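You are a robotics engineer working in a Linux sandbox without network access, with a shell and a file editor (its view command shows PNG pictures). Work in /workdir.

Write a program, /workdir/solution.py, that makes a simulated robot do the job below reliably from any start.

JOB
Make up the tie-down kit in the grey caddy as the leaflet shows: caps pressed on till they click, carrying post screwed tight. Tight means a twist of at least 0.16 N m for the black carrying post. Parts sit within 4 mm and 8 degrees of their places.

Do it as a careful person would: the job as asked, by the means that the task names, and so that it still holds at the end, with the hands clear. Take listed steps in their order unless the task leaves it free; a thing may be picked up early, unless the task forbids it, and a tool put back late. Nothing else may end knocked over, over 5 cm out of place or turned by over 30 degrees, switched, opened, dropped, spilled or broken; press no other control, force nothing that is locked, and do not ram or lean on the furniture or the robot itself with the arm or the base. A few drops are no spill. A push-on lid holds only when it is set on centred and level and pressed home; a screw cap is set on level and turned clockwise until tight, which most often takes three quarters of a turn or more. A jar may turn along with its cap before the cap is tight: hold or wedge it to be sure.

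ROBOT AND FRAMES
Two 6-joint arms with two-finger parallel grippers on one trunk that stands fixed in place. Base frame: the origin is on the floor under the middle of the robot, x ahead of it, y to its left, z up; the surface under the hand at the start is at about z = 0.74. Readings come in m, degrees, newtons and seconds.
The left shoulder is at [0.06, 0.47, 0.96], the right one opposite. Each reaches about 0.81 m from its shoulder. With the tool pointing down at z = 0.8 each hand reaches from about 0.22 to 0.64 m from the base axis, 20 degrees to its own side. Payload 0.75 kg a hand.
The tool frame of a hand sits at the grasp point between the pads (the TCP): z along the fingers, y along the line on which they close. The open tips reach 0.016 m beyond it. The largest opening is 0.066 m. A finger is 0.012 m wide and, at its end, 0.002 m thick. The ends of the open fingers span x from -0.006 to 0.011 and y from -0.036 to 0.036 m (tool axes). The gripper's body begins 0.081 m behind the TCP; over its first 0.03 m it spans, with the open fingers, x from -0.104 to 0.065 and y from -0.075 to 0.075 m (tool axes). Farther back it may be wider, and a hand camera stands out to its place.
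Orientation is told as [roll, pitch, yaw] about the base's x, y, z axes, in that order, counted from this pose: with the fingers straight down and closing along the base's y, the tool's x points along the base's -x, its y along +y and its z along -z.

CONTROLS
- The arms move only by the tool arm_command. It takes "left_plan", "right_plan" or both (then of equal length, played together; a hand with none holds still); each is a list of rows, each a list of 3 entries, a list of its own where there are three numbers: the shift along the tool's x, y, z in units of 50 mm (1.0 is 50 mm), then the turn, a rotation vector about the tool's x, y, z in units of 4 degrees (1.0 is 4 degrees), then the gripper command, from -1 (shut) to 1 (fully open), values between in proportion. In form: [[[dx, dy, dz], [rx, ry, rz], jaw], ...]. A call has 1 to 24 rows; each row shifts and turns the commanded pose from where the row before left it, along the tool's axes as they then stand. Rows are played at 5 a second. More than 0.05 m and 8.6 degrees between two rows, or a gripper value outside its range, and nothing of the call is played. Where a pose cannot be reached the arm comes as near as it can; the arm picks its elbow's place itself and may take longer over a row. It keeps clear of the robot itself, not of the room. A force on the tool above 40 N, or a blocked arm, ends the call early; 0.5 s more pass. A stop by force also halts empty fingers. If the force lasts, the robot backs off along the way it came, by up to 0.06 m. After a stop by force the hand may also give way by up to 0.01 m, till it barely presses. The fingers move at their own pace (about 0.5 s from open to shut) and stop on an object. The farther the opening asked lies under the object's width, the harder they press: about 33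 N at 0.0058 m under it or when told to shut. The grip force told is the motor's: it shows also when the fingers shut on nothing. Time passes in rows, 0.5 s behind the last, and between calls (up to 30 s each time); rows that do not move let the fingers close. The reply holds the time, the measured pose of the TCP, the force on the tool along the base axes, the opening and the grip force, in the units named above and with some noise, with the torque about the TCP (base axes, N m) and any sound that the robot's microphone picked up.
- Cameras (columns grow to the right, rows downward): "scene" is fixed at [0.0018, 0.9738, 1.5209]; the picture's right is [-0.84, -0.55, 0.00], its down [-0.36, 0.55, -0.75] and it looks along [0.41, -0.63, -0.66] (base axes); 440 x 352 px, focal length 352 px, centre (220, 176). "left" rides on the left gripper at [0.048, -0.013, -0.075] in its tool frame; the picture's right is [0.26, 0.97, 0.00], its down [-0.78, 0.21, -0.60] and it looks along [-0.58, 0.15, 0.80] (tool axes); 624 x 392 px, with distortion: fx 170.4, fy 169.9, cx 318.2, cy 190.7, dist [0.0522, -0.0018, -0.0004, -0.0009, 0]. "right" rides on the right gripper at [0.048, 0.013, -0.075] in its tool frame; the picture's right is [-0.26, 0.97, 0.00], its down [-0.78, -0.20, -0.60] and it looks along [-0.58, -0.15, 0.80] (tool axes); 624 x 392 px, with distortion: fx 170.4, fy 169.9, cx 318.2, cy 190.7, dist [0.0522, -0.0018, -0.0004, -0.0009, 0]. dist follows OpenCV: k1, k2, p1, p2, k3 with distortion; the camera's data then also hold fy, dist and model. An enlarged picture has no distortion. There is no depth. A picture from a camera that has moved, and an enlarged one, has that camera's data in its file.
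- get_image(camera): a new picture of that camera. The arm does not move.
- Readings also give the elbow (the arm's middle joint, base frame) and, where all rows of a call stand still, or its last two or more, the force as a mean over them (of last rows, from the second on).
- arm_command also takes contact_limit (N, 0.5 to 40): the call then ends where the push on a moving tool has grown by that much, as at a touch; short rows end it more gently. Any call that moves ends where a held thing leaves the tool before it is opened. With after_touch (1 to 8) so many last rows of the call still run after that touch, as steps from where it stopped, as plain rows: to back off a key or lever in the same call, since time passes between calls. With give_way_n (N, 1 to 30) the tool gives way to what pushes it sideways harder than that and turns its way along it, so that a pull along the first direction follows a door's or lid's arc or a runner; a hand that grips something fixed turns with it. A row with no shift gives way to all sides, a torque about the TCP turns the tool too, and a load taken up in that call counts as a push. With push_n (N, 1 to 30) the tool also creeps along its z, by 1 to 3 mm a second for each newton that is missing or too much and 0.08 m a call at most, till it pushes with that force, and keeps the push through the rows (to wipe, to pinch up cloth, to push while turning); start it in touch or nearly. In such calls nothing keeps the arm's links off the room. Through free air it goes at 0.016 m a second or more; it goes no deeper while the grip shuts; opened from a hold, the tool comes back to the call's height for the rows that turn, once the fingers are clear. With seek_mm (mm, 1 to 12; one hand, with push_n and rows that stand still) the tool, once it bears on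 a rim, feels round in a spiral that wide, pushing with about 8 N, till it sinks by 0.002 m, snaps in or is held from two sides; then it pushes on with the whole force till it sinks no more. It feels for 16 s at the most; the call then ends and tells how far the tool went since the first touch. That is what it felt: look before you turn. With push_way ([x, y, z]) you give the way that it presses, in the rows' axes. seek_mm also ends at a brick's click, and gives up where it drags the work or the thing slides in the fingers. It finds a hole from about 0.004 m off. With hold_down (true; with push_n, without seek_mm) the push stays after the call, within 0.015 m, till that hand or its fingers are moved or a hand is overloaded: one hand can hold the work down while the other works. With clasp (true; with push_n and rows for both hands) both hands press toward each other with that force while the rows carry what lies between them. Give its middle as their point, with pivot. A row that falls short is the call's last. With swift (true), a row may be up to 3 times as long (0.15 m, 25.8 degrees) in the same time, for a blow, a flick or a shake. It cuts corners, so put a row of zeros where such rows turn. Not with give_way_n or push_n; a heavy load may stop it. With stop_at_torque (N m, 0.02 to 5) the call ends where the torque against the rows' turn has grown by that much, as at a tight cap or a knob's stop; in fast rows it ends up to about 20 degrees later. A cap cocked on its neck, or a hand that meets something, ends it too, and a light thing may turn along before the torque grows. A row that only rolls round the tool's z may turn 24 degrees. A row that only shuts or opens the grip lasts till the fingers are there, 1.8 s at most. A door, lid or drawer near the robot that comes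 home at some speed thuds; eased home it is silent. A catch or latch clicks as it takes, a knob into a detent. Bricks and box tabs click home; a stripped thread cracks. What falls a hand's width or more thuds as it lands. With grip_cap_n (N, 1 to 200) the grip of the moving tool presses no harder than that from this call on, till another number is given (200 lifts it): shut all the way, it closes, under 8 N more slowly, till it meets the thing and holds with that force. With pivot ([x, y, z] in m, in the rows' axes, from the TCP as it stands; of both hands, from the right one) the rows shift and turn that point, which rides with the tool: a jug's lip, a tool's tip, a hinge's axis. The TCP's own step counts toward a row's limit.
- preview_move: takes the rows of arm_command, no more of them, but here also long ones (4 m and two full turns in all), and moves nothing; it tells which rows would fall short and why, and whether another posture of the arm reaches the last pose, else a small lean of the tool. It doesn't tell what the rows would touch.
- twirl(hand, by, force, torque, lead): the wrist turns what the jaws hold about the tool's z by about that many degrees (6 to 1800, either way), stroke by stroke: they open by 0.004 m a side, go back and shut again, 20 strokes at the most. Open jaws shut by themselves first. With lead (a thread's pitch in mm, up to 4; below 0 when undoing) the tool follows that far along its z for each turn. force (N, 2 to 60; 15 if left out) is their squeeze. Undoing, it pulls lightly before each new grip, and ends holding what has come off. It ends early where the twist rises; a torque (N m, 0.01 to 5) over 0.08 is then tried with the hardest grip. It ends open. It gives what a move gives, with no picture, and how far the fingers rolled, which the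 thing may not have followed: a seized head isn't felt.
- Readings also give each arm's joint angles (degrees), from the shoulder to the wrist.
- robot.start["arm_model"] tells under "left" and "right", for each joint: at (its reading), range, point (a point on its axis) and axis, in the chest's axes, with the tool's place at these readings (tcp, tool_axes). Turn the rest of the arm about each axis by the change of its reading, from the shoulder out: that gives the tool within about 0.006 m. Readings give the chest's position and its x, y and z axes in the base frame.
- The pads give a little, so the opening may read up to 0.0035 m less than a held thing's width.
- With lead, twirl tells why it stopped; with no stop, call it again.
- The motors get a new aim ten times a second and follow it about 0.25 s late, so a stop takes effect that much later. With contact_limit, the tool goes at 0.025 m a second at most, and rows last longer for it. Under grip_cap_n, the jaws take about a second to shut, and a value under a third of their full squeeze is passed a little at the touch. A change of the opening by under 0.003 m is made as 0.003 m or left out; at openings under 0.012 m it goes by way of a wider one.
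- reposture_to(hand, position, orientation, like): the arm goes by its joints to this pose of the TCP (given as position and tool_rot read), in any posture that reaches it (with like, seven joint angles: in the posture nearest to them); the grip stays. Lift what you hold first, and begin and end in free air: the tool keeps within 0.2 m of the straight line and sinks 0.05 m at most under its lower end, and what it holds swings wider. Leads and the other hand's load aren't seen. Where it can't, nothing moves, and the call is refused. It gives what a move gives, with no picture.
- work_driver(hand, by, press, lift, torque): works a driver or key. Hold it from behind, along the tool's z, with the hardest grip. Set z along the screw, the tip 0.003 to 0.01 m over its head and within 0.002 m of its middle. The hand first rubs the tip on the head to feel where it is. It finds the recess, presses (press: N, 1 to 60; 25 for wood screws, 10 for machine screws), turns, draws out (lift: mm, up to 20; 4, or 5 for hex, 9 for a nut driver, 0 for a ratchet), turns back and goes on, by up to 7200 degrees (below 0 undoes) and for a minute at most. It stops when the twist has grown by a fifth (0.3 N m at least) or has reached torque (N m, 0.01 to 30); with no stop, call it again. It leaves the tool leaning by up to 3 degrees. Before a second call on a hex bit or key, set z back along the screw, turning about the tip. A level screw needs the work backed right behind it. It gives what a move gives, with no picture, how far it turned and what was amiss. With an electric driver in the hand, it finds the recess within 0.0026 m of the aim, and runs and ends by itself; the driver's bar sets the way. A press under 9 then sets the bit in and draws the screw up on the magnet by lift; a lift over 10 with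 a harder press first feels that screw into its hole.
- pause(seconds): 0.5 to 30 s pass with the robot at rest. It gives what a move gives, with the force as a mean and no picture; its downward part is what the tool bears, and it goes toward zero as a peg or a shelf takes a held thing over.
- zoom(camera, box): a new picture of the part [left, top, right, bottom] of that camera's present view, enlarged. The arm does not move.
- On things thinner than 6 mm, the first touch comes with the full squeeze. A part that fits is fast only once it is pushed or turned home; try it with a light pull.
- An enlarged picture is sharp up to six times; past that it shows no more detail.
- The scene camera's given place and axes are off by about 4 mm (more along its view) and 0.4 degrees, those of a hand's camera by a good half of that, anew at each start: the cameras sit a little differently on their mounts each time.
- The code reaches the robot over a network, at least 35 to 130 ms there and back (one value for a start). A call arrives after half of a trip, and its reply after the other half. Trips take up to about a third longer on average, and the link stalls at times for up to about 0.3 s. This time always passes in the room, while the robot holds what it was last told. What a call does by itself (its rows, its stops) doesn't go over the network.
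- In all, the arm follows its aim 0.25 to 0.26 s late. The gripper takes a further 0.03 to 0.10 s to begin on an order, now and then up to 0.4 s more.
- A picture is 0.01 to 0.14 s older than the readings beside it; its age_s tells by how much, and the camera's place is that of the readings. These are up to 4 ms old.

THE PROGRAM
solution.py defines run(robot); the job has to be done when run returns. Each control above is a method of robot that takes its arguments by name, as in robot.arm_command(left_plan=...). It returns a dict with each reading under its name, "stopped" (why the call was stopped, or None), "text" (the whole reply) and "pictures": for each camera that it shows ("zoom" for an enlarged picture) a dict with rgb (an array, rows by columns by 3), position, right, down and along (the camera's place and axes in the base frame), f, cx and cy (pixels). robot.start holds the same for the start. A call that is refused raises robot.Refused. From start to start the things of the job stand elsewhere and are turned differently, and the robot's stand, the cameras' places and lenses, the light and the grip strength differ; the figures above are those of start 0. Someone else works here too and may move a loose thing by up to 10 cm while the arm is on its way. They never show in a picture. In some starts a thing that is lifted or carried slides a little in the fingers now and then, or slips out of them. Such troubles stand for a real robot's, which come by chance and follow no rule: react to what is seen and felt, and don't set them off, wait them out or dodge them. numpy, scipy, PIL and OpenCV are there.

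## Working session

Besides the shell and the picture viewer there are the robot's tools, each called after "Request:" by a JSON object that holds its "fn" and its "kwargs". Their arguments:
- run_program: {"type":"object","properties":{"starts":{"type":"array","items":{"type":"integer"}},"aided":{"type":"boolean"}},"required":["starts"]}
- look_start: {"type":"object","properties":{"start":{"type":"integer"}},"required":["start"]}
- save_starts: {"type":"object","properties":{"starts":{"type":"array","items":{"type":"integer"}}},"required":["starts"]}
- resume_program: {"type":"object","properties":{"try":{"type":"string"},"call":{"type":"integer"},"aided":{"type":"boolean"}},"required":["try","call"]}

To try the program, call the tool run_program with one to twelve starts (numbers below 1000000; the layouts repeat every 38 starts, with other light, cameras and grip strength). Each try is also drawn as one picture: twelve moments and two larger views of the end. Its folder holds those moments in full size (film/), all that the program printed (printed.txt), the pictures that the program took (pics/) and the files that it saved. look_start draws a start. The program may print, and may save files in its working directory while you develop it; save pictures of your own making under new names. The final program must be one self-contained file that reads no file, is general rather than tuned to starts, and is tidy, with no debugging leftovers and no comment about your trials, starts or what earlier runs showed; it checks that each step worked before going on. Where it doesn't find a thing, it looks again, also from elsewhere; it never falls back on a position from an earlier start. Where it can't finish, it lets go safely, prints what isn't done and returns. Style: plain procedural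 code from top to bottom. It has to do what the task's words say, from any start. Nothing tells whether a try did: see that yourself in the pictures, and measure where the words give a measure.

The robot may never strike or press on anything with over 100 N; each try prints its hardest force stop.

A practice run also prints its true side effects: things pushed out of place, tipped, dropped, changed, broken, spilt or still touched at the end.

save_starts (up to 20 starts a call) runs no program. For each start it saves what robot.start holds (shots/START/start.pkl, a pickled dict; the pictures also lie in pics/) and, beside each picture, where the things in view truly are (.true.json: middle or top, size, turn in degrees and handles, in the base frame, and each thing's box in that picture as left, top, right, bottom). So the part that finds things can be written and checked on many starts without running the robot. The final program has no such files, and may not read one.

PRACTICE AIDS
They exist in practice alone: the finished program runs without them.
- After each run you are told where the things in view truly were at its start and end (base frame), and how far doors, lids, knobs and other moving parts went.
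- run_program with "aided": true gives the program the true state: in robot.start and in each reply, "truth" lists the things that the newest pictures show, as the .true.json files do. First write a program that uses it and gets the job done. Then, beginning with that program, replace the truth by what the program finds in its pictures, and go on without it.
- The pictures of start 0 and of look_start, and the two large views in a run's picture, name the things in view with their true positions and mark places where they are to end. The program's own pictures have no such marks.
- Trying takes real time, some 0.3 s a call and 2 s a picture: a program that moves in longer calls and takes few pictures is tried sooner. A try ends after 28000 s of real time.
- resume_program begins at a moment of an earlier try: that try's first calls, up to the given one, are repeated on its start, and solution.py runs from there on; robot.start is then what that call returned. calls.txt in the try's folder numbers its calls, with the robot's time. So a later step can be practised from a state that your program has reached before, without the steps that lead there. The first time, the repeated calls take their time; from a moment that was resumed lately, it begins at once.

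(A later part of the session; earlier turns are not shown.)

```bash
cd /workdir && cat src/60_plan.py src/70_do.py
```

```text
# ---------------------------------------------------------------- room for the hands, and the choice of grasps

PINCH = np.array([3, 0, 12]) * MM
TIP = np.array([[-4, 0, 16], [10, 0, 16]]) * MM
TILTS = (0, 10, 20, 28, 35, 42, 49, 56)
BLOCKED = 100.0


def grasps(x, y, z, toe, yaws, width, cost=0.0, tilts=TILTS):
    """Ways to pinch a point of a part, with the fingertips no lower than toe; the tool leans about the closing line."""
    found = []
    for yaw in yaws:
        for tilt in sorted({sign * tilt for tilt in tilts for sign in (-1, 1)}):
            G = flat(x * MM, y * MM, z * MM, yaw * DEG) @ spin(1, tilt * DEG) @ DOWN @ shift(*-PINCH)
            found.append({"pose": raised(G, max(0, toe * MM - apply(G, TIP)[:, 2].min())), "width": width * MM, "cost": cost})
    return found


GRASPS = {
    "buckle": (grasps(0, -2, 7, 2.5, (90, -90), 34)
               + grasps(12, 0, 6, 2, (0, 180), 46, 2.0) + grasps(-12, 0, 6, 2, (0, 180), 46, 2.0)),
    "hook": (grasps(-5, -4.2, 4, 0.7, (-28, 152), 8) + grasps(-11, -1, 4, 0.7, (-28, 152), 8, 0.1)
             + grasps(25.5, 0, 4, 0.7, (0, 180, 18, 198), 44, 1.2) + grasps(-34, 0, 4, 0.7, (15, 195, 45, 225), 28, 1.8)),
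    "blue": grasps(0, 0, 11, 5, (0,), 54),
    "yellow": grasps(0, 0, 11, 5, (0,), 54),
    "cap": grasps(0, 0, 7, 2.5, (0,), 30),
    "guard": grasps(-4, 19, 33, 26, (0, 180), 4) + grasps(19, -4, 33, 26, (90, -90), 4),
    "post": grasps(0, 0, 89, 0, (0,), 37, 0.0, TILTS + (63, 70)),
}
TURNS = {kind: spin(2, np.arange(0, 360, 15 if kind in ROUND + ("post",) else 360) * DEG) for kind in KINDS}


def wide_gap(width):
    return np.minimum(OPEN, width + 13 * MM)


def easy_gap(width):
    return np.maximum(width + 5 * MM, 14 * MM)


def hand_outline():
    """Points on the underside of a shut hand, in the tool frame, and which way each moves as the fingers open."""
    fingers = [(x, side * y, 16 - back, side)
               for back in (0, 4, 8, 13, 19, 26, 34, 43, 58, 84) for side in (-1, 1)
               for x in np.linspace(max(-22, -4 - 0.31 * back), min(27, 10 + 0.25 * back), 4)
               for y in (min(0.09 * back, 5), min(27, 2 + 0.43 * back))]
    body = [(x, y, z, 0) for x0, x1, half, z in ((-22, 22, 75, -81), (35, 65, 28, -74), (-104, -40, 36, -100), (-104, -104, 36, -150))
            for x in np.linspace(x0, x1, 5) for y in np.linspace(-half, half, half // 6)]
    points = np.unique(np.array(fingers + body), axis=0)
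    return points[:, :3] * MM, points[:, 3:] * [0, 0.5, 0]


HAND_POINTS, OPENING = hand_outline()


def draw_heights(skip=None):
    """Maps, to the millimetre, how high the known things stand, and how deep each place lies in unknown ground."""
    caddy = caddy_pose()
    pieces = [(apply(pose, solid), 1) for kind, pose in [("caddy", caddy)] + in_caddy(caddy) for solid in SOLIDS[kind]]
    pieces += [(apply(part["pose"], np.vstack(SOLIDS[part["kind"]])), 7) for part in loose if part is not skip]
    heights = np.zeros((1000, 2000), np.float32)
    for points, margin in sorted(pieces, key=lambda piece: piece[0][:, 2].max()):
        hull = cv2.convexHull(np.round((points[:, :2] - ORIGIN) / MM)[:, ::-1].astype(np.int32))
        cv2.fillConvexPoly(heights, hull, points[:, 2].max() - TABLE)
        cv2.polylines(heights, [hull], True, points[:, 2].max() - TABLE, margin)
    heights[:175] = 0.095
    cell["heights"] = heights
    cell["near"] = cv2.dilate(heights, cv2.getStructuringElement(cv2.MORPH_ELLIPSE, (9, 9)))
    cell["around"] = cv2.dilate(heights, np.ones((37, 37), np.uint8))
    cell["unknown"] = cv2.distanceTransform((~cell["bare"]).astype(np.uint8), cv2.DIST_L2, 3) * GRID


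def height_at(name, points):
    index = np.clip(np.round((points[..., :2] - ORIGIN) / MM).astype(int), 0, [999, 1999])
    return cell[name][index[..., 0], index[..., 1]]


def placed(poses, points):
    return points @ np.swapaxes(poses[..., :3, :3], -1, -2) + poses[..., None, :3, 3]


def overhang(X):
    """A cost for reaching over ground that was never seen bare; the robot's own side of the table is known."""
    depth = map_value("unknown", X) * (X[..., 0] > 0.24)
    slack = np.clip((X[..., 2] - TABLE - 0.07) * 0.3, 0, None) + 0.005
    return (np.clip(depth - slack, 0, None).max(-1) / 0.02) ** 1.5


def costs(hand, poses, gap):
    """How awkward it is to have the tool in each of these poses, with the fingers so far apart."""
    q = joints_for(hand, poses)
    room = np.minimum(leeway(q), leeway(joints_for(hand, raised(poses, 0.06))))
    ok = (room > 0) & (np.abs(poses[..., 2, 1]) < 0.12) & (poses[..., 2, 2] < -0.25)
    X = placed(poses[ok], HAND_POINTS + OPENING * np.broadcast_to(gap, ok.shape)[ok][:, None, None])
    body = HAND_POINTS[:, 2] < -0.05
    over = X[..., 2] - TABLE - body * 0.006
    result = np.full(ok.shape, BLOCKED)
    result[ok] = (BLOCKED * (over < height_at("heights", X) - 0.0005).any(-1)
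                  + np.minimum((over < height_at("near", X) - 0.003).sum(-1) * 0.2, 1.5)
                  + 0.5 * (over < height_at("around", X) + 0.005)[:, body].any(-1)
                  + overhang(X) + (np.arccos(np.clip(-poses[ok][:, 2, 2], -1, 1)) / (35 * DEG)) ** 2
                  + np.clip(1 - room[ok] / (20 * DEG), 0, 1) ** 2 * 1.5 + 0.05 * q[ok][:, 5] ** 2)
    return result


def grasp_costs(kind, poses, gap):
    """The costs by pose of the part, hand, grasp and turn of a round part."""
    held, width, cost = (np.array([[grasp[key]] for grasp in GRASPS[kind]]) for key in ("pose", "width", "cost"))
    tools = np.array(poses)[:, None, None] @ TURNS[kind] @ held
    return np.stack([costs(hand, tools, gap(width)) + cost / 2 for hand in HANDS], 1)


def free_spots():
    """Bare places of the table, well spread, where a part may be set down in between."""
    taken = ~cell["bare"] | (cell["near"][::4, ::4] > 0)
    room = cv2.distanceTransform((~taken).astype(np.uint8), cv2.DIST_L2, 5) * GRID
    worth = np.minimum(room, 0.085) * (room > 0.052) * (PLACES[..., 0] < 0.62) - 0.03 * np.abs(PLACES[..., 1])
    spots = []
    while len(spots) < 16 and worth.max() > 0:
        spots.append(PLACES.reshape(-1, 2)[worth.argmax()])
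        worth[norm(PLACES - spots[-1], axis=2) < 0.05 + 0.25 * abs(spots[-1][1])] = 0
    return spots


def plan(part, seat):
    """The next leg of a part's way to its seat: the cost of the whole way, the hand, the tool's pose on the part
    and the part's pose on the table at the end of this leg (None where it goes straight to its seat)."""
    kind = part["kind"]
    draw_heights(skip=part)
    take = grasp_costs(kind, [part["pose"]], wide_gap)[0]
    finish = grasp_costs(kind, [caddy_pose() @ seat], easy_gap)[0].min(-1)
    if kind == "post":
        finish = finish * 4 + BLOCKED * np.array([grasp["pose"][2, 2] > -0.8 for grasp in GRASPS[kind]])
    onward, stop = finish, None
    if (take.min(-1) + finish).min() > 3:
        yaws = np.arange(0, 360, 360 if kind in ROUND else 20) * DEG
        stops = [flat(x, y, TABLE, yaw) @ rest for x, y in free_spots() for rest in RESTS[kind]
                 for yaw in (yaws[:1] if kind == "post" and rest[2, 2] > 0.9 else yaws)]
        if stops:
            there = grasp_costs(kind, stops, wide_gap).min(-1)
            via = np.full_like(finish, BLOCKED)
            for _ in range(2):
                ways = there + (there + np.minimum(finish, via)).min((1, 2), keepdims=True) + 2.5
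                via = ways.min(0)
            if (take.min(-1) + via).min() < (take.min(-1) + finish).min():
                onward, stop = via, ways.argmin(0)
    total = take + onward[..., None]
    h, g, t = np.unravel_index(total.argmin(), total.shape)
    grasp = dict(GRASPS[kind][g], pose=TURNS[kind][t] @ GRASPS[kind][g]["pose"])
    return total.min(), HANDS[h], grasp, None if stop is None else stops[stop[h, g]]

# ---------------------------------------------------------------- getting about and looking round

VIEWS = {"left": ((-25, 0.28, 10), (0, 0.3, 10), (0, 0.5, 20), (-25, 0.52, 20), (-50, 0.55, 15), (-60, 0.35, 10)),
         "right": ((-20, 0.3, 10), (-20, 0.5, 20), (-42, 0.55, 20), (-60, 0.55, 20), (-55, 0.35, 10))}


def posture(hand, outward, radius, tilt, z=1.0):
    """A pose of the tool in its arm's plane; outward and tilt are in degrees."""
    x, y, _ = shoulder(hand)
    return flat(x, y, z, outward * SIDE[hand] * DEG) @ shift(radius, 0, 0) @ spin(1, -tilt * DEG) @ DOWN


def within_limits(q):
    return np.clip(q, LIMITS[:, 0], LIMITS[:, 1])


def swing(hand, goal, gap=None):
    """Goes by the joints to a pose high above the table, from another one."""
    arms[hand]["parked"] = False
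    follow(hand, sweep(hand, arms[hand]["q"], joints_for(hand, goal)), gap)


def travel(hand, goal, gap=None):
    """Lifts the hand and its load over all that stands in the way, and brings it down at the goal."""
    arm = arms[hand]
    points = HAND_POINTS + OPENING * max(arm["gap"], gap or 0)
    if arm["load"]:
        points = np.vstack([points, apply(arm["load"]["held"], np.vstack(SOLIDS[arm["load"]["kind"]])[::3])])
    start, routes = tool(hand), []
    for height in (0.03, 0.06, 0.09, 0.12, 0.16, 0.22):
        ends = [raised(T, max(0, TABLE + height - apply(T, points)[:, 2].min())) for T in (start, goal)]
        a, b = (within_limits(joints_for(hand, T)) for T in ends)
        t = np.linspace(0, 1, 25)[:, None]
        for tuck in (0, 12 * DEG, 24 * DEG):
            bend = np.array([0, -1, 1.1, 0, -0.1, 0]) * tuck
            X = placed(true_tool(hand, a + (b - a) * t + bend * np.sin(np.pi * t)), points)
            close = (X[..., 2] - TABLE < height_at("around", X) + 0.015).any(-1)
            routes.append((5 * close.sum() + 4 * overhang(X).mean() + 3 * height + tuck, len(routes), ends, a, b, bend))
    _, _, ends, a, b, bend = min(routes)
    across = sweep(hand, a, b)
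    across = [q + bend * np.sin(np.pi * norm(q - a) / (norm(b - a) + 1e-9)) for q in across]
    up, down = (line(hand, A, B) if norm(A - B) > 2 * MM else [] for A, B in ((start, ends[0]), (ends[1], goal)))
    arm["parked"] = False
    follow(hand, within_limits(np.array(up + across + down)), gap)


def park(hand):
    if not arms[hand]["parked"]:
        (travel if "heights" in cell else swing)(hand, posture(hand, -5, 0.25, 0, 1.03))
        arms[hand]["parked"] = True


def clear_way_for(hand):
    park(HANDS[1 - HANDS.index(hand)])


def look_round(hand):
    """Wide pictures from high above this hand's half of the table."""
    clear_way_for(hand)
    pics = []
    for view in VIEWS[hand]:
        (travel if "heights" in cell else swing)(hand, posture(hand, *view), OPEN)
        stay(hand)
        pics.append(look(hand))
        if "mat" not in arms[hand]:
            arms[hand]["tips"].append(look(hand, tool(hand)[:3, 3], 2.2))
    if "mat" not in arms[hand]:
        arms[hand]["mat"] = mat_colour(pics)
        calibrate_fingers(arms[hand]["tips"])
    return pics


def learn_from(pic):
    if lifted(pic, hidden(pic) == 0, apply(caddy_pose(), MARKS["caddy"][0])[None]).mean() > 0.3:
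        T, found, info = sight_caddy(pic, caddy_pose(), True)
        return found > 0.45 and learn(pic, T, info)
    return False


def calibrate(hand):
    """Looks at the caddy from postures like those of the work, to learn how far off this arm's readings are."""
    clear_way_for(hand)
    middle = caddy_pose()[:3, 3]
    x, y = middle[:2] - shoulder(hand)[:2]
    for aside, short, tilt, roll, z in ((0, 0.1, 0, 0, 0.9), (8, 0.04, 10, 70, 0.88), (-8, 0.04, 10, -70, 0.88),
                                        (0, 0.12, 30, 0, 0.88), (0, 0.16, 15, 0, 0.87)):
        outward = (np.arctan2(y, x) / DEG - aside) * SIDE[hand]
        radius = min(np.hypot(x, y) - short, 0.55 + 0.0033 * tilt)
        goal = posture(hand, outward, radius, tilt, z) @ spin(2, roll * DEG)
        if costs(hand, goal[None], OPEN)[0] < 5:
            travel(hand, goal)
            stay(hand)
            learn_from(look(hand, middle, 1.3))


def survey():
    """Finds the caddy, the loose parts and the bare table."""
    pics = look_round("right") + look_round("left")
    if not locate_caddy(pics):
        raise Trouble("the caddy wasn't found")
    for pic in pics:
        learn_from(pic)
    for hand in HANDS:
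        if not arms[hand].get("calibrated"):
            map_table(pics)
            draw_heights()
            calibrate(hand)
            arms[hand]["calibrated"] = True
    map_table(pics)
    loose.clear()
    for pic in pics:
        note_parts(pic)
    for kind, pose in [("caddy", caddy_pose())] + [(part["kind"], part["pose"]) for part in loose]:
        clear_ground(kind, pose)


def clear_ground(kind, pose):
    """Ground that a known thing covers or hides isn't unknown."""
    hull = cv2.convexHull(np.round((apply(pose, np.vstack(SOLIDS[kind]))[:, :2] - ORIGIN) / GRID)[:, ::-1].astype(np.int32))
    cell["bare"] |= (grown(cv2.fillConvexPoly(np.zeros_like(cell["table"]), hull, 1), 5) & cell["table"]) > 0


# ---------------------------------------------------------------- taking and setting down

def take(part, seat):
    """Picks a part up for the next leg of its way. Returns the hand and where the leg ends, as plan does."""
    kind, measured = part["kind"], None
    for _ in range(4):
        cost, hand, grasp, stop = plan(part, seat)
        if cost >= BLOCKED:
            raise Trouble(f"no way to take the {kind} to its place")
        goal = part["pose"] @ grasp["pose"]
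        lookout = raised(goal @ shift(0, 0, -0.03), 0.018)
        near = offset(tool(hand), lookout)
        if measured == hand and norm(near[:3]) < 0.025 and norm(near[3:]) < 25 * DEG:
            break
        clear_way_for(hand)
        draw_heights()
        travel(hand, lookout, OPEN)
        stay(hand)
        if not inspect(hand, part):
            forget(part)
            note_parts(look(hand))
            raise Trouble(f"the {kind} isn't where it was")
        measured = hand
    goal = part["pose"] @ grasp["pose"]
    top = apply(part["pose"], np.vstack(SOLIDS[kind]))[:, 2].max()
    move(hand, raised(goal, top + 5 * MM - apply(goal, TIP)[:, 2].min()), wide_gap(grasp["width"]), 2, 1.5 * MM)
    move(hand, goal, tries=2, step=0.008)
    stay(hand, 3, 0.0)
    if abs(arms[hand]["gap"] + 1 * MM - grasp["width"]) > (2.5 if grasp["width"] < 0.01 else 4.5) * MM:
        raise Trouble(f"the grip missed the {kind}")
    slip = offset(part["pose"] @ grasp["pose"], tool(hand))
    held = inv(grasp["pose"] @ nudge(slip * [1, 0, 1, 0, 1, 0]))
    arms[hand]["load"] = {"kind": kind, "held": held, "width": grasp["width"], "gap": arms[hand]["gap"]}
    forget(part)
    move(hand, raised(goal, 0.025), step=0.012)
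    return hand, stop


def measure_load(pic):
    """Refits the held part's pose in the fingers."""
    arm = arms[pic["hand"]]
    load = arm["load"]
    if arm["gap"] < load["gap"] - 2.5 * MM:
        raise Trouble(f"the {load['kind']} has left the fingers")
    sigma = np.r_[2.5 * MM, 0.6 * MM, 2.5 * MM, 1.5 * DEG, 4 * DEG, 1.5 * DEG]
    T, found, _ = fit(pic, load["kind"], inv(arm["mount"]) @ load["held"], hidden(pic), sigma, (14, 10, 6, 4, 2.5, 2),
                      inv(load["held"]) @ shift(*PINCH))
    load["held"] = arm["mount"] @ T
    return found


def aim_for(hand, pose):
    """The pose for the held part, turned as suits the arm if it is round, and the cost of holding it there."""
    load = arms[hand]["load"]
    poses = pose @ TURNS[load["kind"]]
    tools = poses @ inv(load["held"])
    cost = costs(hand, tools, easy_gap(load["width"]))
    best = (cost + 0.15 * np.abs(joints_for(hand, tools)[:, 5] - arms[hand]["q"][5])).argmin()
    return poses[best], cost[best]


def let_go(hand, rise):
    load = arms[hand]["load"]
    arms[hand]["load"] = None
    stay(hand, 3, easy_gap(load["width"]))
    move(hand, raised(tool(hand), rise), step=0.01)


def set_down(hand, stop):
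    """Puts the held part on the table; returns it as a loose part."""
    load = arms[hand]["load"]
    pose = aim_for(hand, stop)[0]
    travel(hand, raised(pose, 0.02) @ inv(load["held"]))
    stay(hand)
    measure_load(look(hand, centre(load["kind"], tool(hand) @ load["held"]), 1.9))
    move(hand, raised(pose, 0.006) @ inv(load["held"]))
    move(hand, raised(pose, -0.5 * MM) @ inv(load["held"]), step=0.004)
    let_go(hand, 0.04)
    loose.append({"kind": load["kind"], "pose": pose, "score": 1.0})
    return loose[-1]


# ---------------------------------------------------------------- putting parts in

ENTRY = {"buckle": 20, "hook": 26, "blue": 67.5, "yellow": 67.5, "cap": 67.5, "guard": 23.5, "post": 22.5}


def measure_both(hand):
    """One picture of the held part over the caddy; returns the caddy's pose as this hand finds it from here."""
    load = arms[hand]["load"]
    pic = look(hand, centre(load["kind"], tool(hand) @ load["held"]), 1.7)
    measure_load(pic)
    doubt_caddy(1.5, 0.5)
    T, found, info = sight_caddy(pic, caddy_pose(), False, [(load["kind"], tool(hand) @ load["held"])])
    if found < 0.35 or not learn(pic, T, info):
        raise Trouble("the caddy isn't where it was")
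    return camera(pic) @ T


def misfit(kind, pose, seat):
    """How far a part is from its seat: sideways, upward, and by what angle."""
    d = offset(seat, pose)
    return norm(d[:2]), d[2], norm(d[3:5] if kind in ROUND + ("post",) else d[3:])


def insert(hand, seat):
    """Lowers the held part onto its seat, by what the hand's camera shows. Returns with the part still held."""
    load = arms[hand]["load"]
    kind, caddy = load["kind"], caddy_pose()
    entry = ENTRY[kind] * MM - seat[2, 3]
    seat = inv(caddy) @ aim_for(hand, caddy @ seat)[0]

    def over(height):
        return raised(caddy @ seat, height) @ inv(load["held"])

    draw_heights()
    travel(hand, over(entry + 0.014))
    for _ in range(3):
        stay(hand)
        caddy = measure_both(hand)
        if apart(tool(hand), over(0)) > 3 * MM:
            move(hand, over(entry + 0.01))
            caddy = measure_both(hand)
        move(hand, over(entry + 0.004), tries=3, step=0.008)
        for height in (entry - 0.008, 0):
            move(hand, over(max(height, 0)), step=0.008)
            if tool(hand)[2, 3] > over(max(height, 0))[2, 3] + 4.5 * MM:
                break
        caddy = measure_both(hand)
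        aside, above, angle = misfit(kind, tool(hand) @ load["held"], caddy @ seat)
        print(f"{kind}: {aside / MM:.1f} mm aside, {above / MM:.1f} mm above, {angle / DEG:.1f} degrees off its seat")
        if aside < 3 * MM and above < (10 if kind in ("cap", "post") else 4) * MM and angle < 7 * DEG:
            return caddy
        move(hand, raised(tool(hand), entry + 0.012 - above), step=0.012)
    raise Trouble(f"the {kind} didn't go onto its seat")
```

```bash
cd /workdir && cat src/90_run.py x/log.py x/t1.py; cat runs/011_start0/out.txt
```

```text
# ---------------------------------------------------------------- the job

def begin(robot):
    cell.clear()
    cell.update(robot=robot, state=np.zeros(33), covariance=np.diag(np.r_[ERROR_SPREAD, ERROR_SPREAD, 0, 0, 0] ** 2))
    loose.clear()
    seated.clear()
    take_readings(robot.start)
    for n, hand in enumerate(HANDS):
        arm, lens = arms[hand], robot.start["pictures"][hand]
        mount = inv(forward(hand, arm["q"])) @ given_pose(lens)
        arm.update({"errors": cell["state"][15 * n:15 * n + 15], "lens": lens, "given mount": mount, "mount": mount,
                    "lag": np.zeros((2, 6)), "asked": OPEN, "load": None, "parked": False, "tips": []})
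        resync(hand)
        move(hand, raised(tool(hand), max(0, 1.0 - tool(hand)[2, 3])))


def resync(hand):
    """Commands the pose that the arm has, so that the command is known again."""
    q = arms[hand]["q"]
    T = forward(hand, q)
    like = np.insert(q * [-SIDE[hand], 1, 1, -SIDE[hand], 1, -SIDE[hand]], 2, 0) / DEG
    angles = Rotation.from_matrix((T @ DOWN)[:3, :3]).as_euler("xyz", degrees=True)
    take_readings(cell["robot"].reposture_to(hand=hand, position=list(T[:3, 3]), orientation=list(angles), like=list(like)))
    arms[hand]["aim"] = q


def fit_in(kind, seat):
    """Brings one part of this kind to its seat."""
    parts = [part for part in loose if part["kind"] == kind]
    if not parts:
        survey()
        raise Trouble(f"no {kind} was in sight")
    part = min(parts, key=lambda part: plan(part, seat)[0] - 5 * part["score"])
    for _ in range(4):
        hand, stop = take(part, seat)
        if stop is None:
            break
        part = set_down(hand, stop)
    insert(hand, seat)
    let_go(hand, 0.035)
    seated.append((kind, seat))


def recover():
    for hand in HANDS:
        if not arms[hand]["parked"]:
            if arms[hand]["load"] and arms[hand]["gap"] > 1.5 * MM:
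                raise Trouble("held")
            arms[hand]["load"] = None
            stay(hand, 2, max(arms[hand]["gap"], 0.014))
            move(hand, raised(tool(hand), 0.05))
            resync(hand)


def run(robot):
    begin(robot)
    survey()
    for kind, seat in SEATS:
        for _ in range(4):
            try:
                fit_in(kind, seat)
                break
            except Trouble as trouble:
                print(trouble)
                recover()
    for hand in HANDS:
        park(hand)

# ======================== development harness
import pickle, traceback, builtins, time as _time
np.set_printoptions(precision=1, suppress=True, linewidth=200)
_L = dict(calls=[], fits=[], lag=[], n=0, npic=0, t=0, truth=[], out=[])
def print(*a):
    _L['out'].append('#%d %.0fs ' % (_L['n'], _L['t']) + ' '.join(map(str, a)))
class _Rec:
    def __init__(s, r): s.r = r; s.start = r.start; s.Refused = r.Refused
    def __getattr__(s, name):
        def f(**k):
            r = getattr(s.r, name)(**k); _L['n'] += 1; _L['t'] = r.get('t', _L['t'])
            if 'truth' in r: _L['truth'] = r['truth']
            for p in r['pictures'].values(): p['call'] = _L['n']; p['truth'] = r.get('truth')
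            _L['calls'].append((name, k, dict(r, pictures={c: {a: b for a, b in p.items() if a != 'rgb'} for c, p in r['pictures'].items()})))
            extra = [x for x in r if not x.startswith(('left', 'right', 'chest')) and x not in ('t', 'text', 'stopped', 'pictures', 'truth')]
            if extra or r['stopped']: print('   !', name, r['stopped'], {x: r[x] for x in extra})
            return r
        return f
_fit = fit
def fit(pic, kind, T, cover, sigma, *a, **k):
    res = _fit(pic, kind, T, cover, sigma, *a, **k)
    shape = k.get('shape') or MARKS.get(kind) or SOLIDS[kind]
    _L['fits'].append(dict(call=pic.get('call'), kind=kind, T0=T, T=res[0], found=float(res[1]), info=res[2], hand=pic['hand'], q=pic['q'], gap=pic['gap'], C=camera(pic),
                           mount=arms[pic['hand']]['mount'], u=edges(pic, shape, res[0], cover)[1].astype(np.float32), truth=pic.get('truth'), by=traceback.extract_stack(limit=2)[0].name, sigma=sigma, args=a, cover=cv2.imencode('.png', cover)[1]))
    return res
_follow = follow
def follow(hand, path, *a, **k):
    q0 = arms[hand]['q']; r = _follow(hand, path, *a, **k)
    _L['lag'].append(dict(h=hand, call=_L['n'], q0=q0, before=path[-2] if len(path) > 1 else q0, goal=path[-1], q=arms[hand]['q'], aim=arms[hand]['aim'], F=r[hand + '_force'], load=bool(arms[hand]['load']), by=traceback.extract_stack(limit=3)[0].name))
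    return r
_plan = plan
def plan(part, seat):
    r = _plan(part, seat)
    if traceback.extract_stack(limit=2)[0].name == 'take':
        G = part['pose'] @ r[2]['pose']
        print('  plan', part['kind'], centre(part['kind'], part['pose']) / MM, 'cost %.1f' % r[0], r[1], 'w%d' % round(r[2]['width'] / MM), 'tilt %.0f' % (np.arccos(-G[2, 2] * .9999) / DEG), 'stop', None if r[3] is None else r[3][:2, 3] / MM)
    return r
_survey = survey
def survey():
    _survey()
    print('survey', cell['state'][30:] / [MM, MM, DEG], ' '.join('%s(%.0f,%.0f|%.2f)' % (p['kind'], *centre(p['kind'], p['pose'])[:2] / MM, p['score']) for p in sorted(loose, key=lambda p: p['kind'])))
    cv2.imwrite('map%d.png' % _L['n'], (cell['bare'] * 120 + cell['table'] * 100).astype(np.uint8))
    for h in HANDS: print('  ', h, arms[h]['errors'] / np.r_[MM, MM, MM, [DEG] * 6, spread(1, 1)], (arms[h]['mount'] - arms[h]['given mount'])[:3, 3] / MM)
_run = run
def run(robot):
    t0 = _time.time(); robot = _Rec(robot)
    try: globals().get('trial', _run)(robot)
    except Exception: print(traceback.format_exc())
    open('out.txt', 'w').write('\n'.join(_L['out']))
    pickle.dump(_L, open('L.pkl', 'wb'))
    builtins.print('seated', len(seated), 'real s', round(_time.time() - t0), _L['out'][-1][-300:])
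def trial(robot):
    SEATS[:] = SEATS[:12]
    _run(robot)
#8 11s    ! zoom None {'1.05 times; it has an f, cx and cy of its own': ''}
#9 11s    ! zoom None {'2.20 times; it has an f, cx and cy of its own': ''}
#12 14s    ! zoom None {'1.05 times; it has an f, cx and cy of its own': ''}
#13 14s    ! zoom None {'2.20 times; it has an f, cx and cy of its own': ''}
#16 18s    ! zoom None {'1.05 times; it has an f, cx and cy of its own': ''}
#17 18s    ! zoom None {'2.20 times; it has an f, cx and cy of its own': ''}
#20 21s    ! zoom None {'1.05 times; it has an f, cx and cy of its own': ''}
#21 21s    ! zoom None {'2.20 times; it has an f, cx and cy of its own': ''}
#24 24s    ! zoom None {'1.05 times; it has an f, cx and cy of its own': ''}
#25 24s    ! zoom None {'2.20 times; it has an f, cx and cy of its own': ''}
#29 30s    ! zoom None {'1.05 times; it has an f, cx and cy of its own': ''}
#30 30s    ! zoom None {'2.21 times; it has an f, cx and cy of its own': ''}
#33 33s    ! zoom None {'1.05 times; it has an f, cx and cy of its own': ''}
#34 33s    ! zoom None {'2.21 times; it has an f, cx and cy of its own': ''}
#37 36s    ! zoom None {'1.05 times; it has an f, cx and cy of its own': ''}
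#38 36s    ! zoom None {'2.21 times; it has an f, cx and cy of its own': ''}
#41 40s    ! zoom None {'1.05 times; it has an f, cx and cy of its own': ''}
#42 40s    ! zoom None {'2.21 times; it has an f, cx and cy of its own': ''}
#45 43s    ! zoom None {'1.05 times; it has an f, cx and cy of its own': ''}
#46 43s    ! zoom None {'2.21 times; it has an f, cx and cy of its own': ''}
#49 47s    ! zoom None {'1.05 times; it has an f, cx and cy of its own': ''}
#50 47s    ! zoom None {'2.21 times; it has an f, cx and cy of its own': ''}
#53 53s    ! zoom None {'1.34 times; it has an f, cx and cy of its own': ''}
#56 58s    ! zoom None {'1.34 times; it has an f, cx and cy of its own': ''}
#59 61s    ! zoom None {'1.33 times; it has an f, cx and cy of its own': ''}
#63 70s    ! zoom None {'1.34 times; it has an f, cx and cy of its own': ''}
#66 73s    ! zoom None {'1.34 times; it has an f, cx and cy of its own': ''}
#69 75s    ! zoom None {'1.34 times; it has an f, cx and cy of its own': ''}
#69 75s survey [451.1 259.  -91.1] blue(695,-302|0.47) blue(509,482|0.62) blue(605,585|0.67) buckle(588,-228|0.69) buckle(391,-285|0.72) buckle(464,-270|0.64) buckle(305,321|0.83) cap(391,473|0.73) guard(393,638|0.77) guard(503,718|0.67) guard(473,606|0.72) guard(307,679|0.78) guard(480,690|0.72) hook(265,-96|0.75) hook(493,20|0.73) hook(442,-125|0.77) hook(563,-125|0.75) post(363,6|0.68) yellow(387,562|0.64) yellow(634,681|0.62)
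#69 75s    left [-0.7  0.1 -0.3 -0.1  0.1  0.1 -1.4 -0.1  3.6  0.1 -0.3  0.3 -0.1 -0.1  0.1] [0.4 1.6 1.2]
#69 75s    right [ 0.7 -0.1 -0.5 -0.6 -0.1  0.5 -0.1  1.6 -0.9  0.1 -0.4  0.9 -0.1  0.1 -0. ] [-2.  -1.6  1.7]
#69 75s   plan buckle [305.2 321.1 747. ] cost 0.1 left w34 tilt 1 stop None
#73 105s    ! zoom None {'1.94 times; it has an f, cx and cy of its own': ''}
#73 105s   plan buckle [305.6 319.6 743.9] cost 0.2 left w34 tilt 1 stop None
#77 114s    ! zoom None {'1.93 times; it has an f, cx and cy of its own': ''}
#77 114s   plan buckle [304.9 319.7 743.3] cost 100.2 left w34 tilt 1 stop None
#77 114s no way to take the buckle to its place
#80 118s   plan buckle [ 390.8 -285.2  747. ] cost 3.0 right w34 tilt 1 stop [244.  16.]
#85 134s    ! zoom None {'1.94 times; it has an f, cx and cy of its own': ''}
#85 134s   plan buckle [ 391.7 -286.1  742.9] cost 100.0 left w34 tilt 1 stop None
#85 134s no way to take the buckle to its place
#88 139s   plan buckle [ 464.  -270.4  747. ] cost 3.0 right w34 tilt 10 stop [244.  16.]
#91 146s    ! zoom None {'1.94 times; it has an f, cx and cy of its own': ''}
#91 146s   plan buckle [ 463.  -270.3  743.9] cost 3.1 right w34 tilt 1 stop [244.  16.]
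#95 155s    ! zoom None {'1.94 times; it has an f, cx and cy of its own': ''}
#95 155s   plan buckle [ 462.5 -268.5  743.4] cost 100.0 left w34 tilt 1 stop None
#95 155s no way to take the buckle to its place
#98 160s   plan buckle [ 588.3 -227.8  747. ] cost 3.8 right w34 tilt 10 stop [244.  16.]
#101 167s    ! zoom None {'1.95 times; it has an f, cx and cy of its own': ''}
#101 167s   plan buckle [ 590.6 -227.4  742.7] cost 100.0 left w34 tilt 1 stop None
#101 167s no way to take the buckle to its place
#104 172s   plan buckle [ 462.5 -268.5  743.4] cost 100.0 left w34 tilt 1 stop None
#104 172s no way to take the buckle to its place
#107 178s   plan buckle [ 462.5 -268.5  743.4] cost 100.0 left w34 tilt 1 stop None
#107 178s no way to take the buckle to its place
#110 185s   plan buckle [ 462.5 -268.5  743.4] cost 100.0 left w34 tilt 1 stop None
#110 185s no way to take the buckle to its place
#113 192s   plan buckle [ 462.5 -268.5  743.4] cost 100.0 left w34 tilt 1 stop None
#113 192s no way to take the buckle to its place
#116 199s   plan buckle [ 462.5 -268.5  743.4] cost 100.0 left w34 tilt 1 stop None
#116 199s no way to take the buckle to its place
#119 206s   plan buckle [ 462.5 -268.5  743.4] cost 100.0 left w34 tilt 1 stop None
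#119 206s no way to take the buckle to its place
#122 213s   plan buckle [ 462.5 -268.5  743.4] cost 100.0 left w34 tilt 1 stop None
#122 213s no way to take the buckle to its place
#125 220s   plan buckle [ 462.5 -268.5  743.4] cost 100.0 left w34 tilt 1 stop None
#125 220s no way to take the buckle to its place
#128 227s   plan buckle [ 462.5 -268.5  743.4] cost 100.0 left w34 tilt 1 stop None
#128 227s no way to take the buckle to its place
#131 234s   plan buckle [ 462.5 -268.5  743.4] cost 100.0 left w34 tilt 1 stop None
#131 234s no way to take the buckle to its place
#134 241s   plan buckle [ 462.5 -268.5  743.4] cost 100.0 left w34 tilt 1 stop None
#134 241s no way to take the buckle to its place
#137 248s   plan buckle [ 462.5 -268.5  743.4] cost 100.0 left w34 tilt 1 stop None
#137 248s no way to take the buckle to its place
#140 255s   plan hook [264.9 -96.  744. ] cost 1.0 left w8 tilt 10 stop None
#144 268s    ! zoom None {'1.94 times; it has an f, cx and cy of its own': ''}
#144 268s   plan hook [263.5 -93.7 741.8] cost 100.3 left w8 tilt 10 stop None
#144 268s no way to take the hook to its place
#147 273s   plan hook [492.6  20.3 744. ] cost 2.4 left w28 tilt 10 stop None
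#150 284s    ! zoom None {'1.93 times; it has an f, cx and cy of its own': ''}
#150 284s   plan hook [491.9  22.6 742. ] cost 100.2 left w8 tilt 10 stop None
#150 284s no way to take the hook to its place
#153 289s   plan hook [ 442.2 -125.1  744. ] cost 3.0 right w8 tilt 1 stop [244.  20.]
#157 307s    ! zoom None {'1.96 times; it has an f, cx and cy of its own': ''}
#157 307s   plan hook [ 444.2 -126.1  742.1] cost 100.2 left w8 tilt 10 stop None
#157 307s no way to take the hook to its place
#160 313s   plan hook [ 563.5 -125.5  744. ] cost 3.5 right w8 tilt 10 stop [244.  20.]
#163 324s    ! zoom None {'1.95 times; it has an f, cx and cy of its own': ''}
#163 324s   plan hook [ 566.2 -124.5  741.8] cost 100.2 left w8 tilt 10 stop None
#163 324s no way to take the hook to its place
#166 329s   plan hook [ 566.2 -124.5  741.8] cost 100.2 left w8 tilt 10 stop None
#166 329s no way to take the hook to its place
#169 340s   plan hook [ 566.2 -124.5  741.8] cost 100.2 left w8 tilt 10 stop None
#169 340s no way to take the hook to its place
#172 351s   plan hook [ 566.2 -124.5  741.8] cost 100.2 left w8 tilt 10 stop None
#172 351s no way to take the hook to its place
#175 362s   plan hook [ 566.2 -124.5  741.8] cost 100.2 left w8 tilt 10 stop None
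#175 362s no way to take the hook to its place
#178 373s   plan hook [ 566.2 -124.5  741.8] cost 100.1 left w8 tilt 1 stop None
#178 373s no way to take the hook to its place
#181 384s   plan hook [ 566.2 -124.5  741.8] cost 100.1 left w8 tilt 1 stop None
#181 384s no way to take the hook to its place
#184 394s   plan hook [ 566.2 -124.5  741.8] cost 100.1 left w8 tilt 1 stop None
#184 394s no way to take the hook to its place
#187 406s   plan hook [ 566.2 -124.5  741.8] cost 100.1 left w8 tilt 1 stop None
#187 406s no way to take the hook to its place
#190 417s   plan hook [263.5 -93.7 741.8] cost 100.1 left w8 tilt 1 stop None
#190 417s no way to take the hook to its place
#193 428s   plan hook [263.5 -93.7 741.8] cost 100.1 left w8 tilt 1 stop None
#193 428s no way to take the hook to its place
#196 440s   plan hook [263.5 -93.7 741.8] cost 100.1 left w8 tilt 1 stop None
#196 440s no way to take the hook to its place
#199 451s   plan hook [263.5 -93.7 741.8] cost 100.1 left w8 tilt 1 stop None
#199 451s no way to take the hook to its place
#202 462s   plan blue [605.4 585.1 752.4] cost 0.2 left w54 tilt 10 stop None
#206 472s    ! zoom None {'1.94 times; it has an f, cx and cy of its own': ''}
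#206 472s   plan blue [604.2 584.2 751.4] cost 0.2 left w54 tilt 10 stop None
#214 484s    ! zoom None {'1.72 times; it has an f, cx and cy of its own': ''}
#218 489s    ! zoom None {'1.72 times; it has an f, cx and cy of its own': ''}
#218 489s blue: 0.7 mm aside, 2.8 mm above, 5.0 degrees off its seat
#220 493s   plan blue [508.6 482.1 752.4] cost 0.0 left w54 tilt 1 stop None
#223 497s    ! zoom None {'1.93 times; it has an f, cx and cy of its own': ''}
#223 497s   plan blue [507.9 481.5 751. ] cost 0.0 left w54 tilt 1 stop None
#231 510s    ! zoom None {'1.72 times; it has an f, cx and cy of its own': ''}
#235 515s    ! zoom None {'1.72 times; it has an f, cx and cy of its own': ''}
#235 515s blue: 1.0 mm aside, 0.7 mm above, 0.1 degrees off its seat
#237 518s   plan yellow [387.1 561.8 752.4] cost 0.0 left w54 tilt 1 stop None
#240 524s    ! zoom None {'1.94 times; it has an f, cx and cy of its own': ''}
#240 524s   plan yellow [386.8 561.3 752.3] cost 0.0 left w54 tilt 1 stop None
#248 536s    ! zoom None {'1.72 times; it has an f, cx and cy of its own': ''}
#254 542s    ! zoom None {'1.72 times; it has an f, cx and cy of its own': ''}
#254 542s yellow: 0.4 mm aside, 0.9 mm above, 0.3 degrees off its seat
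#256 546s   plan yellow [633.7 681.  752.4] cost 0.8 left w54 tilt 20 stop None
#259 551s    ! zoom None {'1.94 times; it has an f, cx and cy of its own': ''}
#259 551s   plan yellow [632.6 680.1 752. ] cost 0.8 left w54 tilt 20 stop None
#268 566s    ! zoom None {'1.72 times; it has an f, cx and cy of its own': ''}
#271 570s    ! arm_command stopped in row 6 (left hand): the force on the tool passed its limit at 42 N (the readings are from after the stop); the commanded pose is now the measured one {'stops so far': '1, the hardest at 42 N', 'stopped in row 6 (left hand)': 'the force on the tool passed its limit at 42 N (the readings are from after the stop); the commanded pose is now the measured one'}
#271 570s the left arm was stopped: stopped in row 6 (left hand): the force on the tool passed its limit at 42 N (the readings are from after the stop); the commanded pose is now the measured one
#271 570s Traceback (most recent call last):
  File "solution.py", line 1267, in run
    fit_in(kind, seat)
    ~~~~~~^^^^^^^^^^^^
  File "solution.py", line 1245, in fit_in
    insert(hand, seat)
    ~~~~~~^^^^^^^^^^^^
  File "solution.py", line 1194, in insert
    move(hand, over(max(height, 0)), step=0.008)
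    ~~~~^^^^^^^^^^^^^^^^^^^^^^^^^^^^^^^^^^^^^^^^
  File "solution.py", line 467, in move
    reply = follow(hand, line(hand, tool(hand), goal, step), gap)
  File "solution.py", line 1303, in follow
    q0 = arms[hand]['q']; r = _follow(hand, path, *a, **k)
                              ~~~~~~~^^^^^^^^^^^^^^^^^^^^^
  File "solution.py", line 437, in follow
    raise Trouble(f"the {hand} arm was stopped: {reply['stopped']}")
<run_path>.Trouble: the left arm was stopped: stopped in row 6 (left hand): the force on the tool passed its limit at 42 N (the readings are from after the stop); the commanded pose is now the measured one

During handling of the above exception, another exception occurred:

Traceback (most recent call last):
  File "solution.py", line 1322, in run
    try: globals().get('trial', _run)(robot)
         ~~~~~~~~~~~~~~~~~~~~~~~~~~~~^^^^^^^
  File "solution.py", line 1330, in trial
    _run(robot)
    ~~~~^^^^^^^
  File "solution.py", line 1271, in run
    recover()
    ~~~~~~~^^
  File "solution.py", line 1254, in recover
    raise Trouble("held")
<run_path>.Trouble: held
```

```bash
cd /workdir && grep -v '! zoom' runs/011_start14/out.txt | cut -c1-400; cat dev.py tile.py build.py lay2.py; ls runs/011_start14 runs/011_start14/pics | head -40
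```

```text
#69 76s survey [459.3 305.6 180.1] blue(492,477|0.64) blue(528,798|0.65) buckle(338,-113|0.71) buckle(481,-143|0.81) buckle(410,-185|0.64) buckle(310,141|0.73) cap(291,906|0.74) cap(575,671|0.72) guard(310,449|0.65) guard(309,488|0.67) guard(438,564|0.70) guard(731,774|0.50) guard(281,621|0.59) guard(464,590|0.60) hook(578,-136|0.83) hook(430,126|0.76) hook(462,17|0.80) hook(558,79|0.76) post(329,
#69 76s    left [-0.8 -0.4 -0.4 -0.4  0.3 -0.1  2.  -0.1  1.3  0.2 -0.8  0.3 -0.4 -0.1  0. ] [-2.3  2.3 -2.1]
#69 76s    right [ 0.8  0.4 -0.6 -0.3 -0.3  0.5  0.1  0.5 -0.9 -0.6  0.1  0.6 -0.3  0.6 -0.1] [0.9 0.1 0.4]
#69 76s   plan buckle [310.4 140.9 747. ] cost 0.2 left w34 tilt 1 stop None
#74 107s   plan buckle [307.9 139.7 745.3] cost 0.1 left w34 tilt 1 stop None
#87 124s buckle: 1.6 mm aside, -0.3 mm above, 2.4 degrees off its seat
#89 127s   plan buckle [ 481.3 -142.8  747. ] cost 3.7 right w34 tilt 20 stop [276. 120.]
#93 140s   plan buckle [ 482.  -144.3  744.2] cost 3.7 right w34 tilt 1 stop [248. -76.]
#106 161s   plan buckle [248. -76. 747.] cost 1.0 left w34 tilt 1 stop None
#112 182s   plan buckle [248.2 -76.6 747.2] cost 1.0 left w34 tilt 1 stop None
#119 191s    ! arm_command stopped in row 4 (left hand): the held thing left the tool; the commanded pose is now the measured one {'stopped in row 4 (left hand)': 'the held thing left the tool; the commanded pose is now the measured one'}
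#119 191s the left arm was stopped: stopped in row 4 (left hand): the held thing left the tool; the commanded pose is now the measured one
#122 194s   plan buckle [ 337.5 -113.5  747. ] cost 3.5 right w34 tilt 1 stop [ 272. -104.]
#127 212s   plan buckle [ 340.6 -113.2  743.2] cost 100.1 left w34 tilt 1 stop None
#127 212s no way to take the buckle to its place
#130 216s   plan buckle [ 409.9 -185.3  747. ] cost 3.4 right w34 tilt 10 stop [252. -76.]
#133 222s   plan buckle [ 411.1 -187.6  743.7] cost 3.7 right w34 tilt 1 stop [252. -76.]
#144 241s   plan buckle [252. -76. 747.] cost 1.0 left w34 tilt 1 stop None
#150 262s   plan buckle [251.5 -70.5 753.3] cost 0.8 left w34 tilt 1 stop None
#165 285s buckle: 1.5 mm aside, 1.6 mm above, 3.6 degrees off its seat
#167 288s   plan buckle [ 340.6 -113.2  743.2] cost 100.1 left w34 tilt 1 stop None
#167 288s no way to take the buckle to its place
#170 293s   plan buckle [ 340.6 -113.2  743.2] cost 100.1 left w34 tilt 1 stop None
#170 293s no way to take the buckle to its place
#173 298s   plan buckle [ 340.6 -113.2  743.2] cost 100.1 left w34 tilt 1 stop None
#173 298s no way to take the buckle to its place
#176 302s   plan buckle [ 340.6 -113.2  743.2] cost 100.1 left w34 tilt 1 stop None
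#176 302s no way to take the buckle to its place
#179 307s   plan buckle [ 340.6 -113.2  743.2] cost 100.1 left w34 tilt 1 stop None
#179 307s no way to take the buckle to its place
#182 312s   plan buckle [ 340.6 -113.2  743.2] cost 100.1 left w34 tilt 1 stop None
#182 312s no way to take the buckle to its place
#185 316s   plan buckle [ 340.6 -113.2  743.2] cost 100.1 left w34 tilt 1 stop None
#185 316s no way to take the buckle to its place
#188 321s   plan buckle [ 340.6 -113.2  743.2] cost 100.1 left w34 tilt 1 stop None
#188 321s no way to take the buckle to its place
#191 325s   plan hook [430.2 125.9 744. ] cost 0.1 left w8 tilt 1 stop None
#194 334s   plan hook [430.9 122.1 744.1] cost 0.1 left w8 tilt 1 stop None
#209 351s hook: 0.9 mm aside, 0.6 mm above, 1.3 degrees off its seat
#211 354s   plan hook [462.3  17.5 744. ] cost 1.1 left w8 tilt 10 stop None
#215 365s   plan hook [462.5  16.1 744.4] cost 1.1 left w8 tilt 10 stop None
#230 384s hook: 0.9 mm aside, 1.1 mm above, 1.1 degrees off its seat
#232 387s   plan hook [557.9  79.  744. ] cost 2.0 left w44 tilt 20 stop None
#235 393s   plan hook [558.1  79.  743.7] cost 2.0 left w44 tilt 20 stop None
#249 410s hook: 1.0 mm aside, -0.0 mm above, 1.1 degrees off its seat
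#251 413s   plan hook [ 578.1 -136.3  744. ] cost 3.9 right w8 tilt 20 stop [272. 116.]
#256 426s   plan hook [ 580.  -141.2  743.3] cost 3.9 right w8 tilt 20 stop [272. 116.]
#268 448s   plan hook [272.1 115.8 744. ] cost 0.0 left w8 tilt 1 stop None
#272 458s   plan hook [270.2 115.9 744.5] cost 0.0 left w8 tilt 1 stop None
#286 475s hook: 2.2 mm aside, 0.7 mm above, 1.8 degrees off its seat
#288 478s   plan blue [491.7 477.1 752.4] cost 0.0 left w54 tilt 1 stop None
#291 481s   plan blue [492.2 476.9 749.4] cost 0.0 left w54 tilt 1 stop None
#304 498s blue: 3.2 mm aside, 0.7 mm above, 3.2 degrees off its seat
#313 507s blue: 4.0 mm aside, 28.5 mm above, 1.9 degrees off its seat
#320 515s blue: 5.2 mm aside, 1.7 mm above, 7.3 degrees off its seat
#321 518s the blue didn't go onto its seat
#321 518s Traceback (most recent call last):
  File "solution.py", line 1267, in run
    fit_in(kind, seat)
    ~~~~~~^^^^^^^^^^^^
  File "solution.py", line 1245, in fit_in
    insert(hand, seat)
    ~~~~~~^^^^^^^^^^^^
  File "solution.py", line 1203, in insert
    raise Trouble(f"the {kind} didn't go onto its seat")
<run_path>.Trouble: the blue didn't go onto its seat

During handling of the above exception, another exception occurred:

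Traceback (most recent call last):
  File "solution.py", line 1322, in run
    try: globals().get('trial', _run)(robot)
         ~~~~~~~~~~~~~~~~~~~~~~~~~~~~^^^^^^^
  File "solution.py", line 1330, in trial
    _run(robot)
    ~~~~^^^^^^^
  File "solution.py", line 1271, in run
    recover()
    ~~~~~~~^^
  File "solution.py", line 1254, in recover
    raise Trouble("held")
<run_path>.Trouble: held
import glob,pickle,os
for _f in sorted(glob.glob('/workdir/src/*.py')): exec(compile(open(_f).read(),_f,'exec'))
np.set_printoptions(precision=2,suppress=True,linewidth=200)
def campose(p):
    R=np.stack([p['right'],p['down'],p['along']],1); u,_,v=np.linalg.svd(R); T=shift(*p['position']); T[:3,:3]=u@v; return T
def toolpose(r,h):
    T=shift(*r[h+'_position']); T[:3,:3]=Rotation.from_euler('xyz',r[h+'_tool_rot'],degrees=True).as_matrix()@DOWN[:3,:3]; return T
def undist(p,z=1.3):
    if 'dist' in p:
        K=np.array([[p['f'],0,p['cx']-.5],[0,p['fy'],p['cy']-.5],[0,0,1]]); K2=np.array([[p['f']*z,0,311.5],[0,p['f']*z,190*z-.5],[0,0,1]])
        p=dict(p,f=p['f']*z,cx=312,cy=190*z,rgb=cv2.remap(p['rgb'],*cv2.initUndistortRectifyMap(K,p['dist'],None,K2,(624,388),cv2.CV_32FC1),cv2.INTER_CUBIC)); del p['dist'],p['fy']
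    p['smooth']=cv2.GaussianBlur(p['rgb'].astype(np.float32),(0,0),.7); return p
def draw(p,us,cols=((0,255,255),(0,0,255),(255,0,0),(0,255,0)),sc=1,txt=None):
    im=cv2.resize(p['rgb'][...,::-1],None,fx=sc,fy=sc,interpolation=cv2.INTER_CUBIC)
    for u,c in zip(us,list(cols)*20):
        for q in u:
            if np.abs(q).max()<5000: cv2.circle(im,tuple(np.round(((q+.5)*sc-.5)*8).astype(int)),5 if sc<1.5 else 8,c,-1,cv2.LINE_AA,3)
    if txt: cv2.putText(im,txt,(3,14),0,.45,(0,0,0),3); cv2.putText(im,txt,(3,14),0,.45,(0,255,255),1)
    return im
def tile(ims,cols=3,out='/workdir/v/a.png',sc=1):
    h=max(i.shape[0] for i in ims); w=max(i.shape[1] for i in ims); M=np.zeros(((len(ims)+cols-1)//cols*h,cols*w,3),np.uint8)
    for k,i in enumerate(ims): M[k//cols*h:k//cols*h+i.shape[0],k%cols*w:k%cols*w+i.shape[1]]=i
    cv2.imwrite(out,cv2.resize(M,None,fx=sc,fy=sc,interpolation=cv2.INTER_AREA))
def setup(n):
    s=pickle.load(open(f'/workdir/shots/{n}/start.pkl','rb')); cell['state']=np.zeros(33); cell['covariance']=np.diag(np.r_[ERROR_SPREAD,ERROR_SPREAD,.1,.1,.1]**2); loose.clear()
    for k,h in enumerate(HANDS):
        M=inv(toolpose(s,h))@given_pose(s['pictures'][h]); arms[h].update({'errors':cell['state'][15*k:15*k+15],'mount':M,'given mount':M})
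    return s
def topic(e):
    p=undist(e['p']); p.update(hand=e['h'],tag=e['tag'],gap=e['r'][e['h']+'_finger_gap'],q=backward(e['h'],given_pose(p)@inv(arms[e['h']]['given mount']))); return p
import sys,cv2,numpy as np,glob
# tile.py out cols scale [r] files...
out=sys.argv[1]; cols=int(sys.argv[2]); sc=float(sys.argv[3]); fs=sys.argv[4:]
rot=False
if fs[0]=='r': rot=True; fs=fs[1:]
ims=[]
for f in fs:
    im=cv2.imread(f)
    if rot: im=im[::-1,::-1].copy()
    im=cv2.resize(im,None,fx=sc,fy=sc,interpolation=cv2.INTER_AREA if sc<1 else cv2.INTER_CUBIC)
    cv2.putText(im,f.split('/')[-1][:-4][-28:],(3,14),0,0.45,(0,255,255),1); ims.append(im)
h=max(i.shape[0] for i in ims); w=max(i.shape[1] for i in ims)
rows=(len(ims)+cols-1)//cols
M=np.zeros((rows*h,cols*w,3),np.uint8)
for k,i in enumerate(ims): M[k//cols*h:k//cols*h+i.shape[0],k%cols*w:k%cols*w+i.shape[1]]=i
cv2.imwrite(out,M)
#!/usr/bin/env python3
"""build.py [extra.py ...]: solution.py = src/*.py (+ extras for development)"""
import glob,sys
t='\n'.join(open(f).read().rstrip('\n')+'\n' for f in sorted(glob.glob('/workdir/src/*.py'))+sys.argv[1:])
open('/workdir/solution.py','w').write(t); compile(t,'solution.py','exec'); print(len(t.splitlines()),'lines')
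exec(open('dev.py').read())
import json,time
NAME={'hook':'hook','blue strap':'blue','yellow':'yellow','cap':'cap','guard':'guard','buckle':'buckle'}
def layout(n):
    T={}
    for c in('left','right','scene'):
        for t in json.load(open(f'shots/{n}/pics/000_{c}.true.json'))['things']: T[(t['name'],tuple(t['centre']))]=t
    setup(n)
    for t in T.values():
        if 'caddy' in t['name']: cell['state'][30:]=*t['centre'][:2],t['yaw']*DEG
        else: loose.append(dict(kind=[v for k,v in NAME.items() if k in t['name']][0],pose=flat(*t['centre'][:2],TABLE,t['yaw']*DEG)))
    cell['bare']=(PLACES[...,0]>.18)&(PLACES[...,0]<.85)&(PLACES[...,1]>-.5)&(PLACES[...,1]<max(p['pose'][1,3] for p in loose)+.05)
    seated.clear()
runs/011_start14:
L.pkl
calls.txt
film
film.png
map69.png
out.txt
pics
printed.txt
solution.py

runs/011_start14/pics:
000_left.json
000_left.png
000_right.json
000_right.png
000_scene.json
000_scene.png
009_zoom.json
009_zoom.png
010_zoom.json
010_zoom.png
014_zoom.json
014_zoom.png
015_zoom.json
015_zoom.png
018_zoom.json
018_zoom.png
019_zoom.json
019_zoom.png
023_zoom.json
023_zoom.png
024_zoom.json
024_zoom.png
027_zoom.json
027_zoom.png
028_zoom.json
028_zoom.png
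033_zoom.json
033_zoom.png
```

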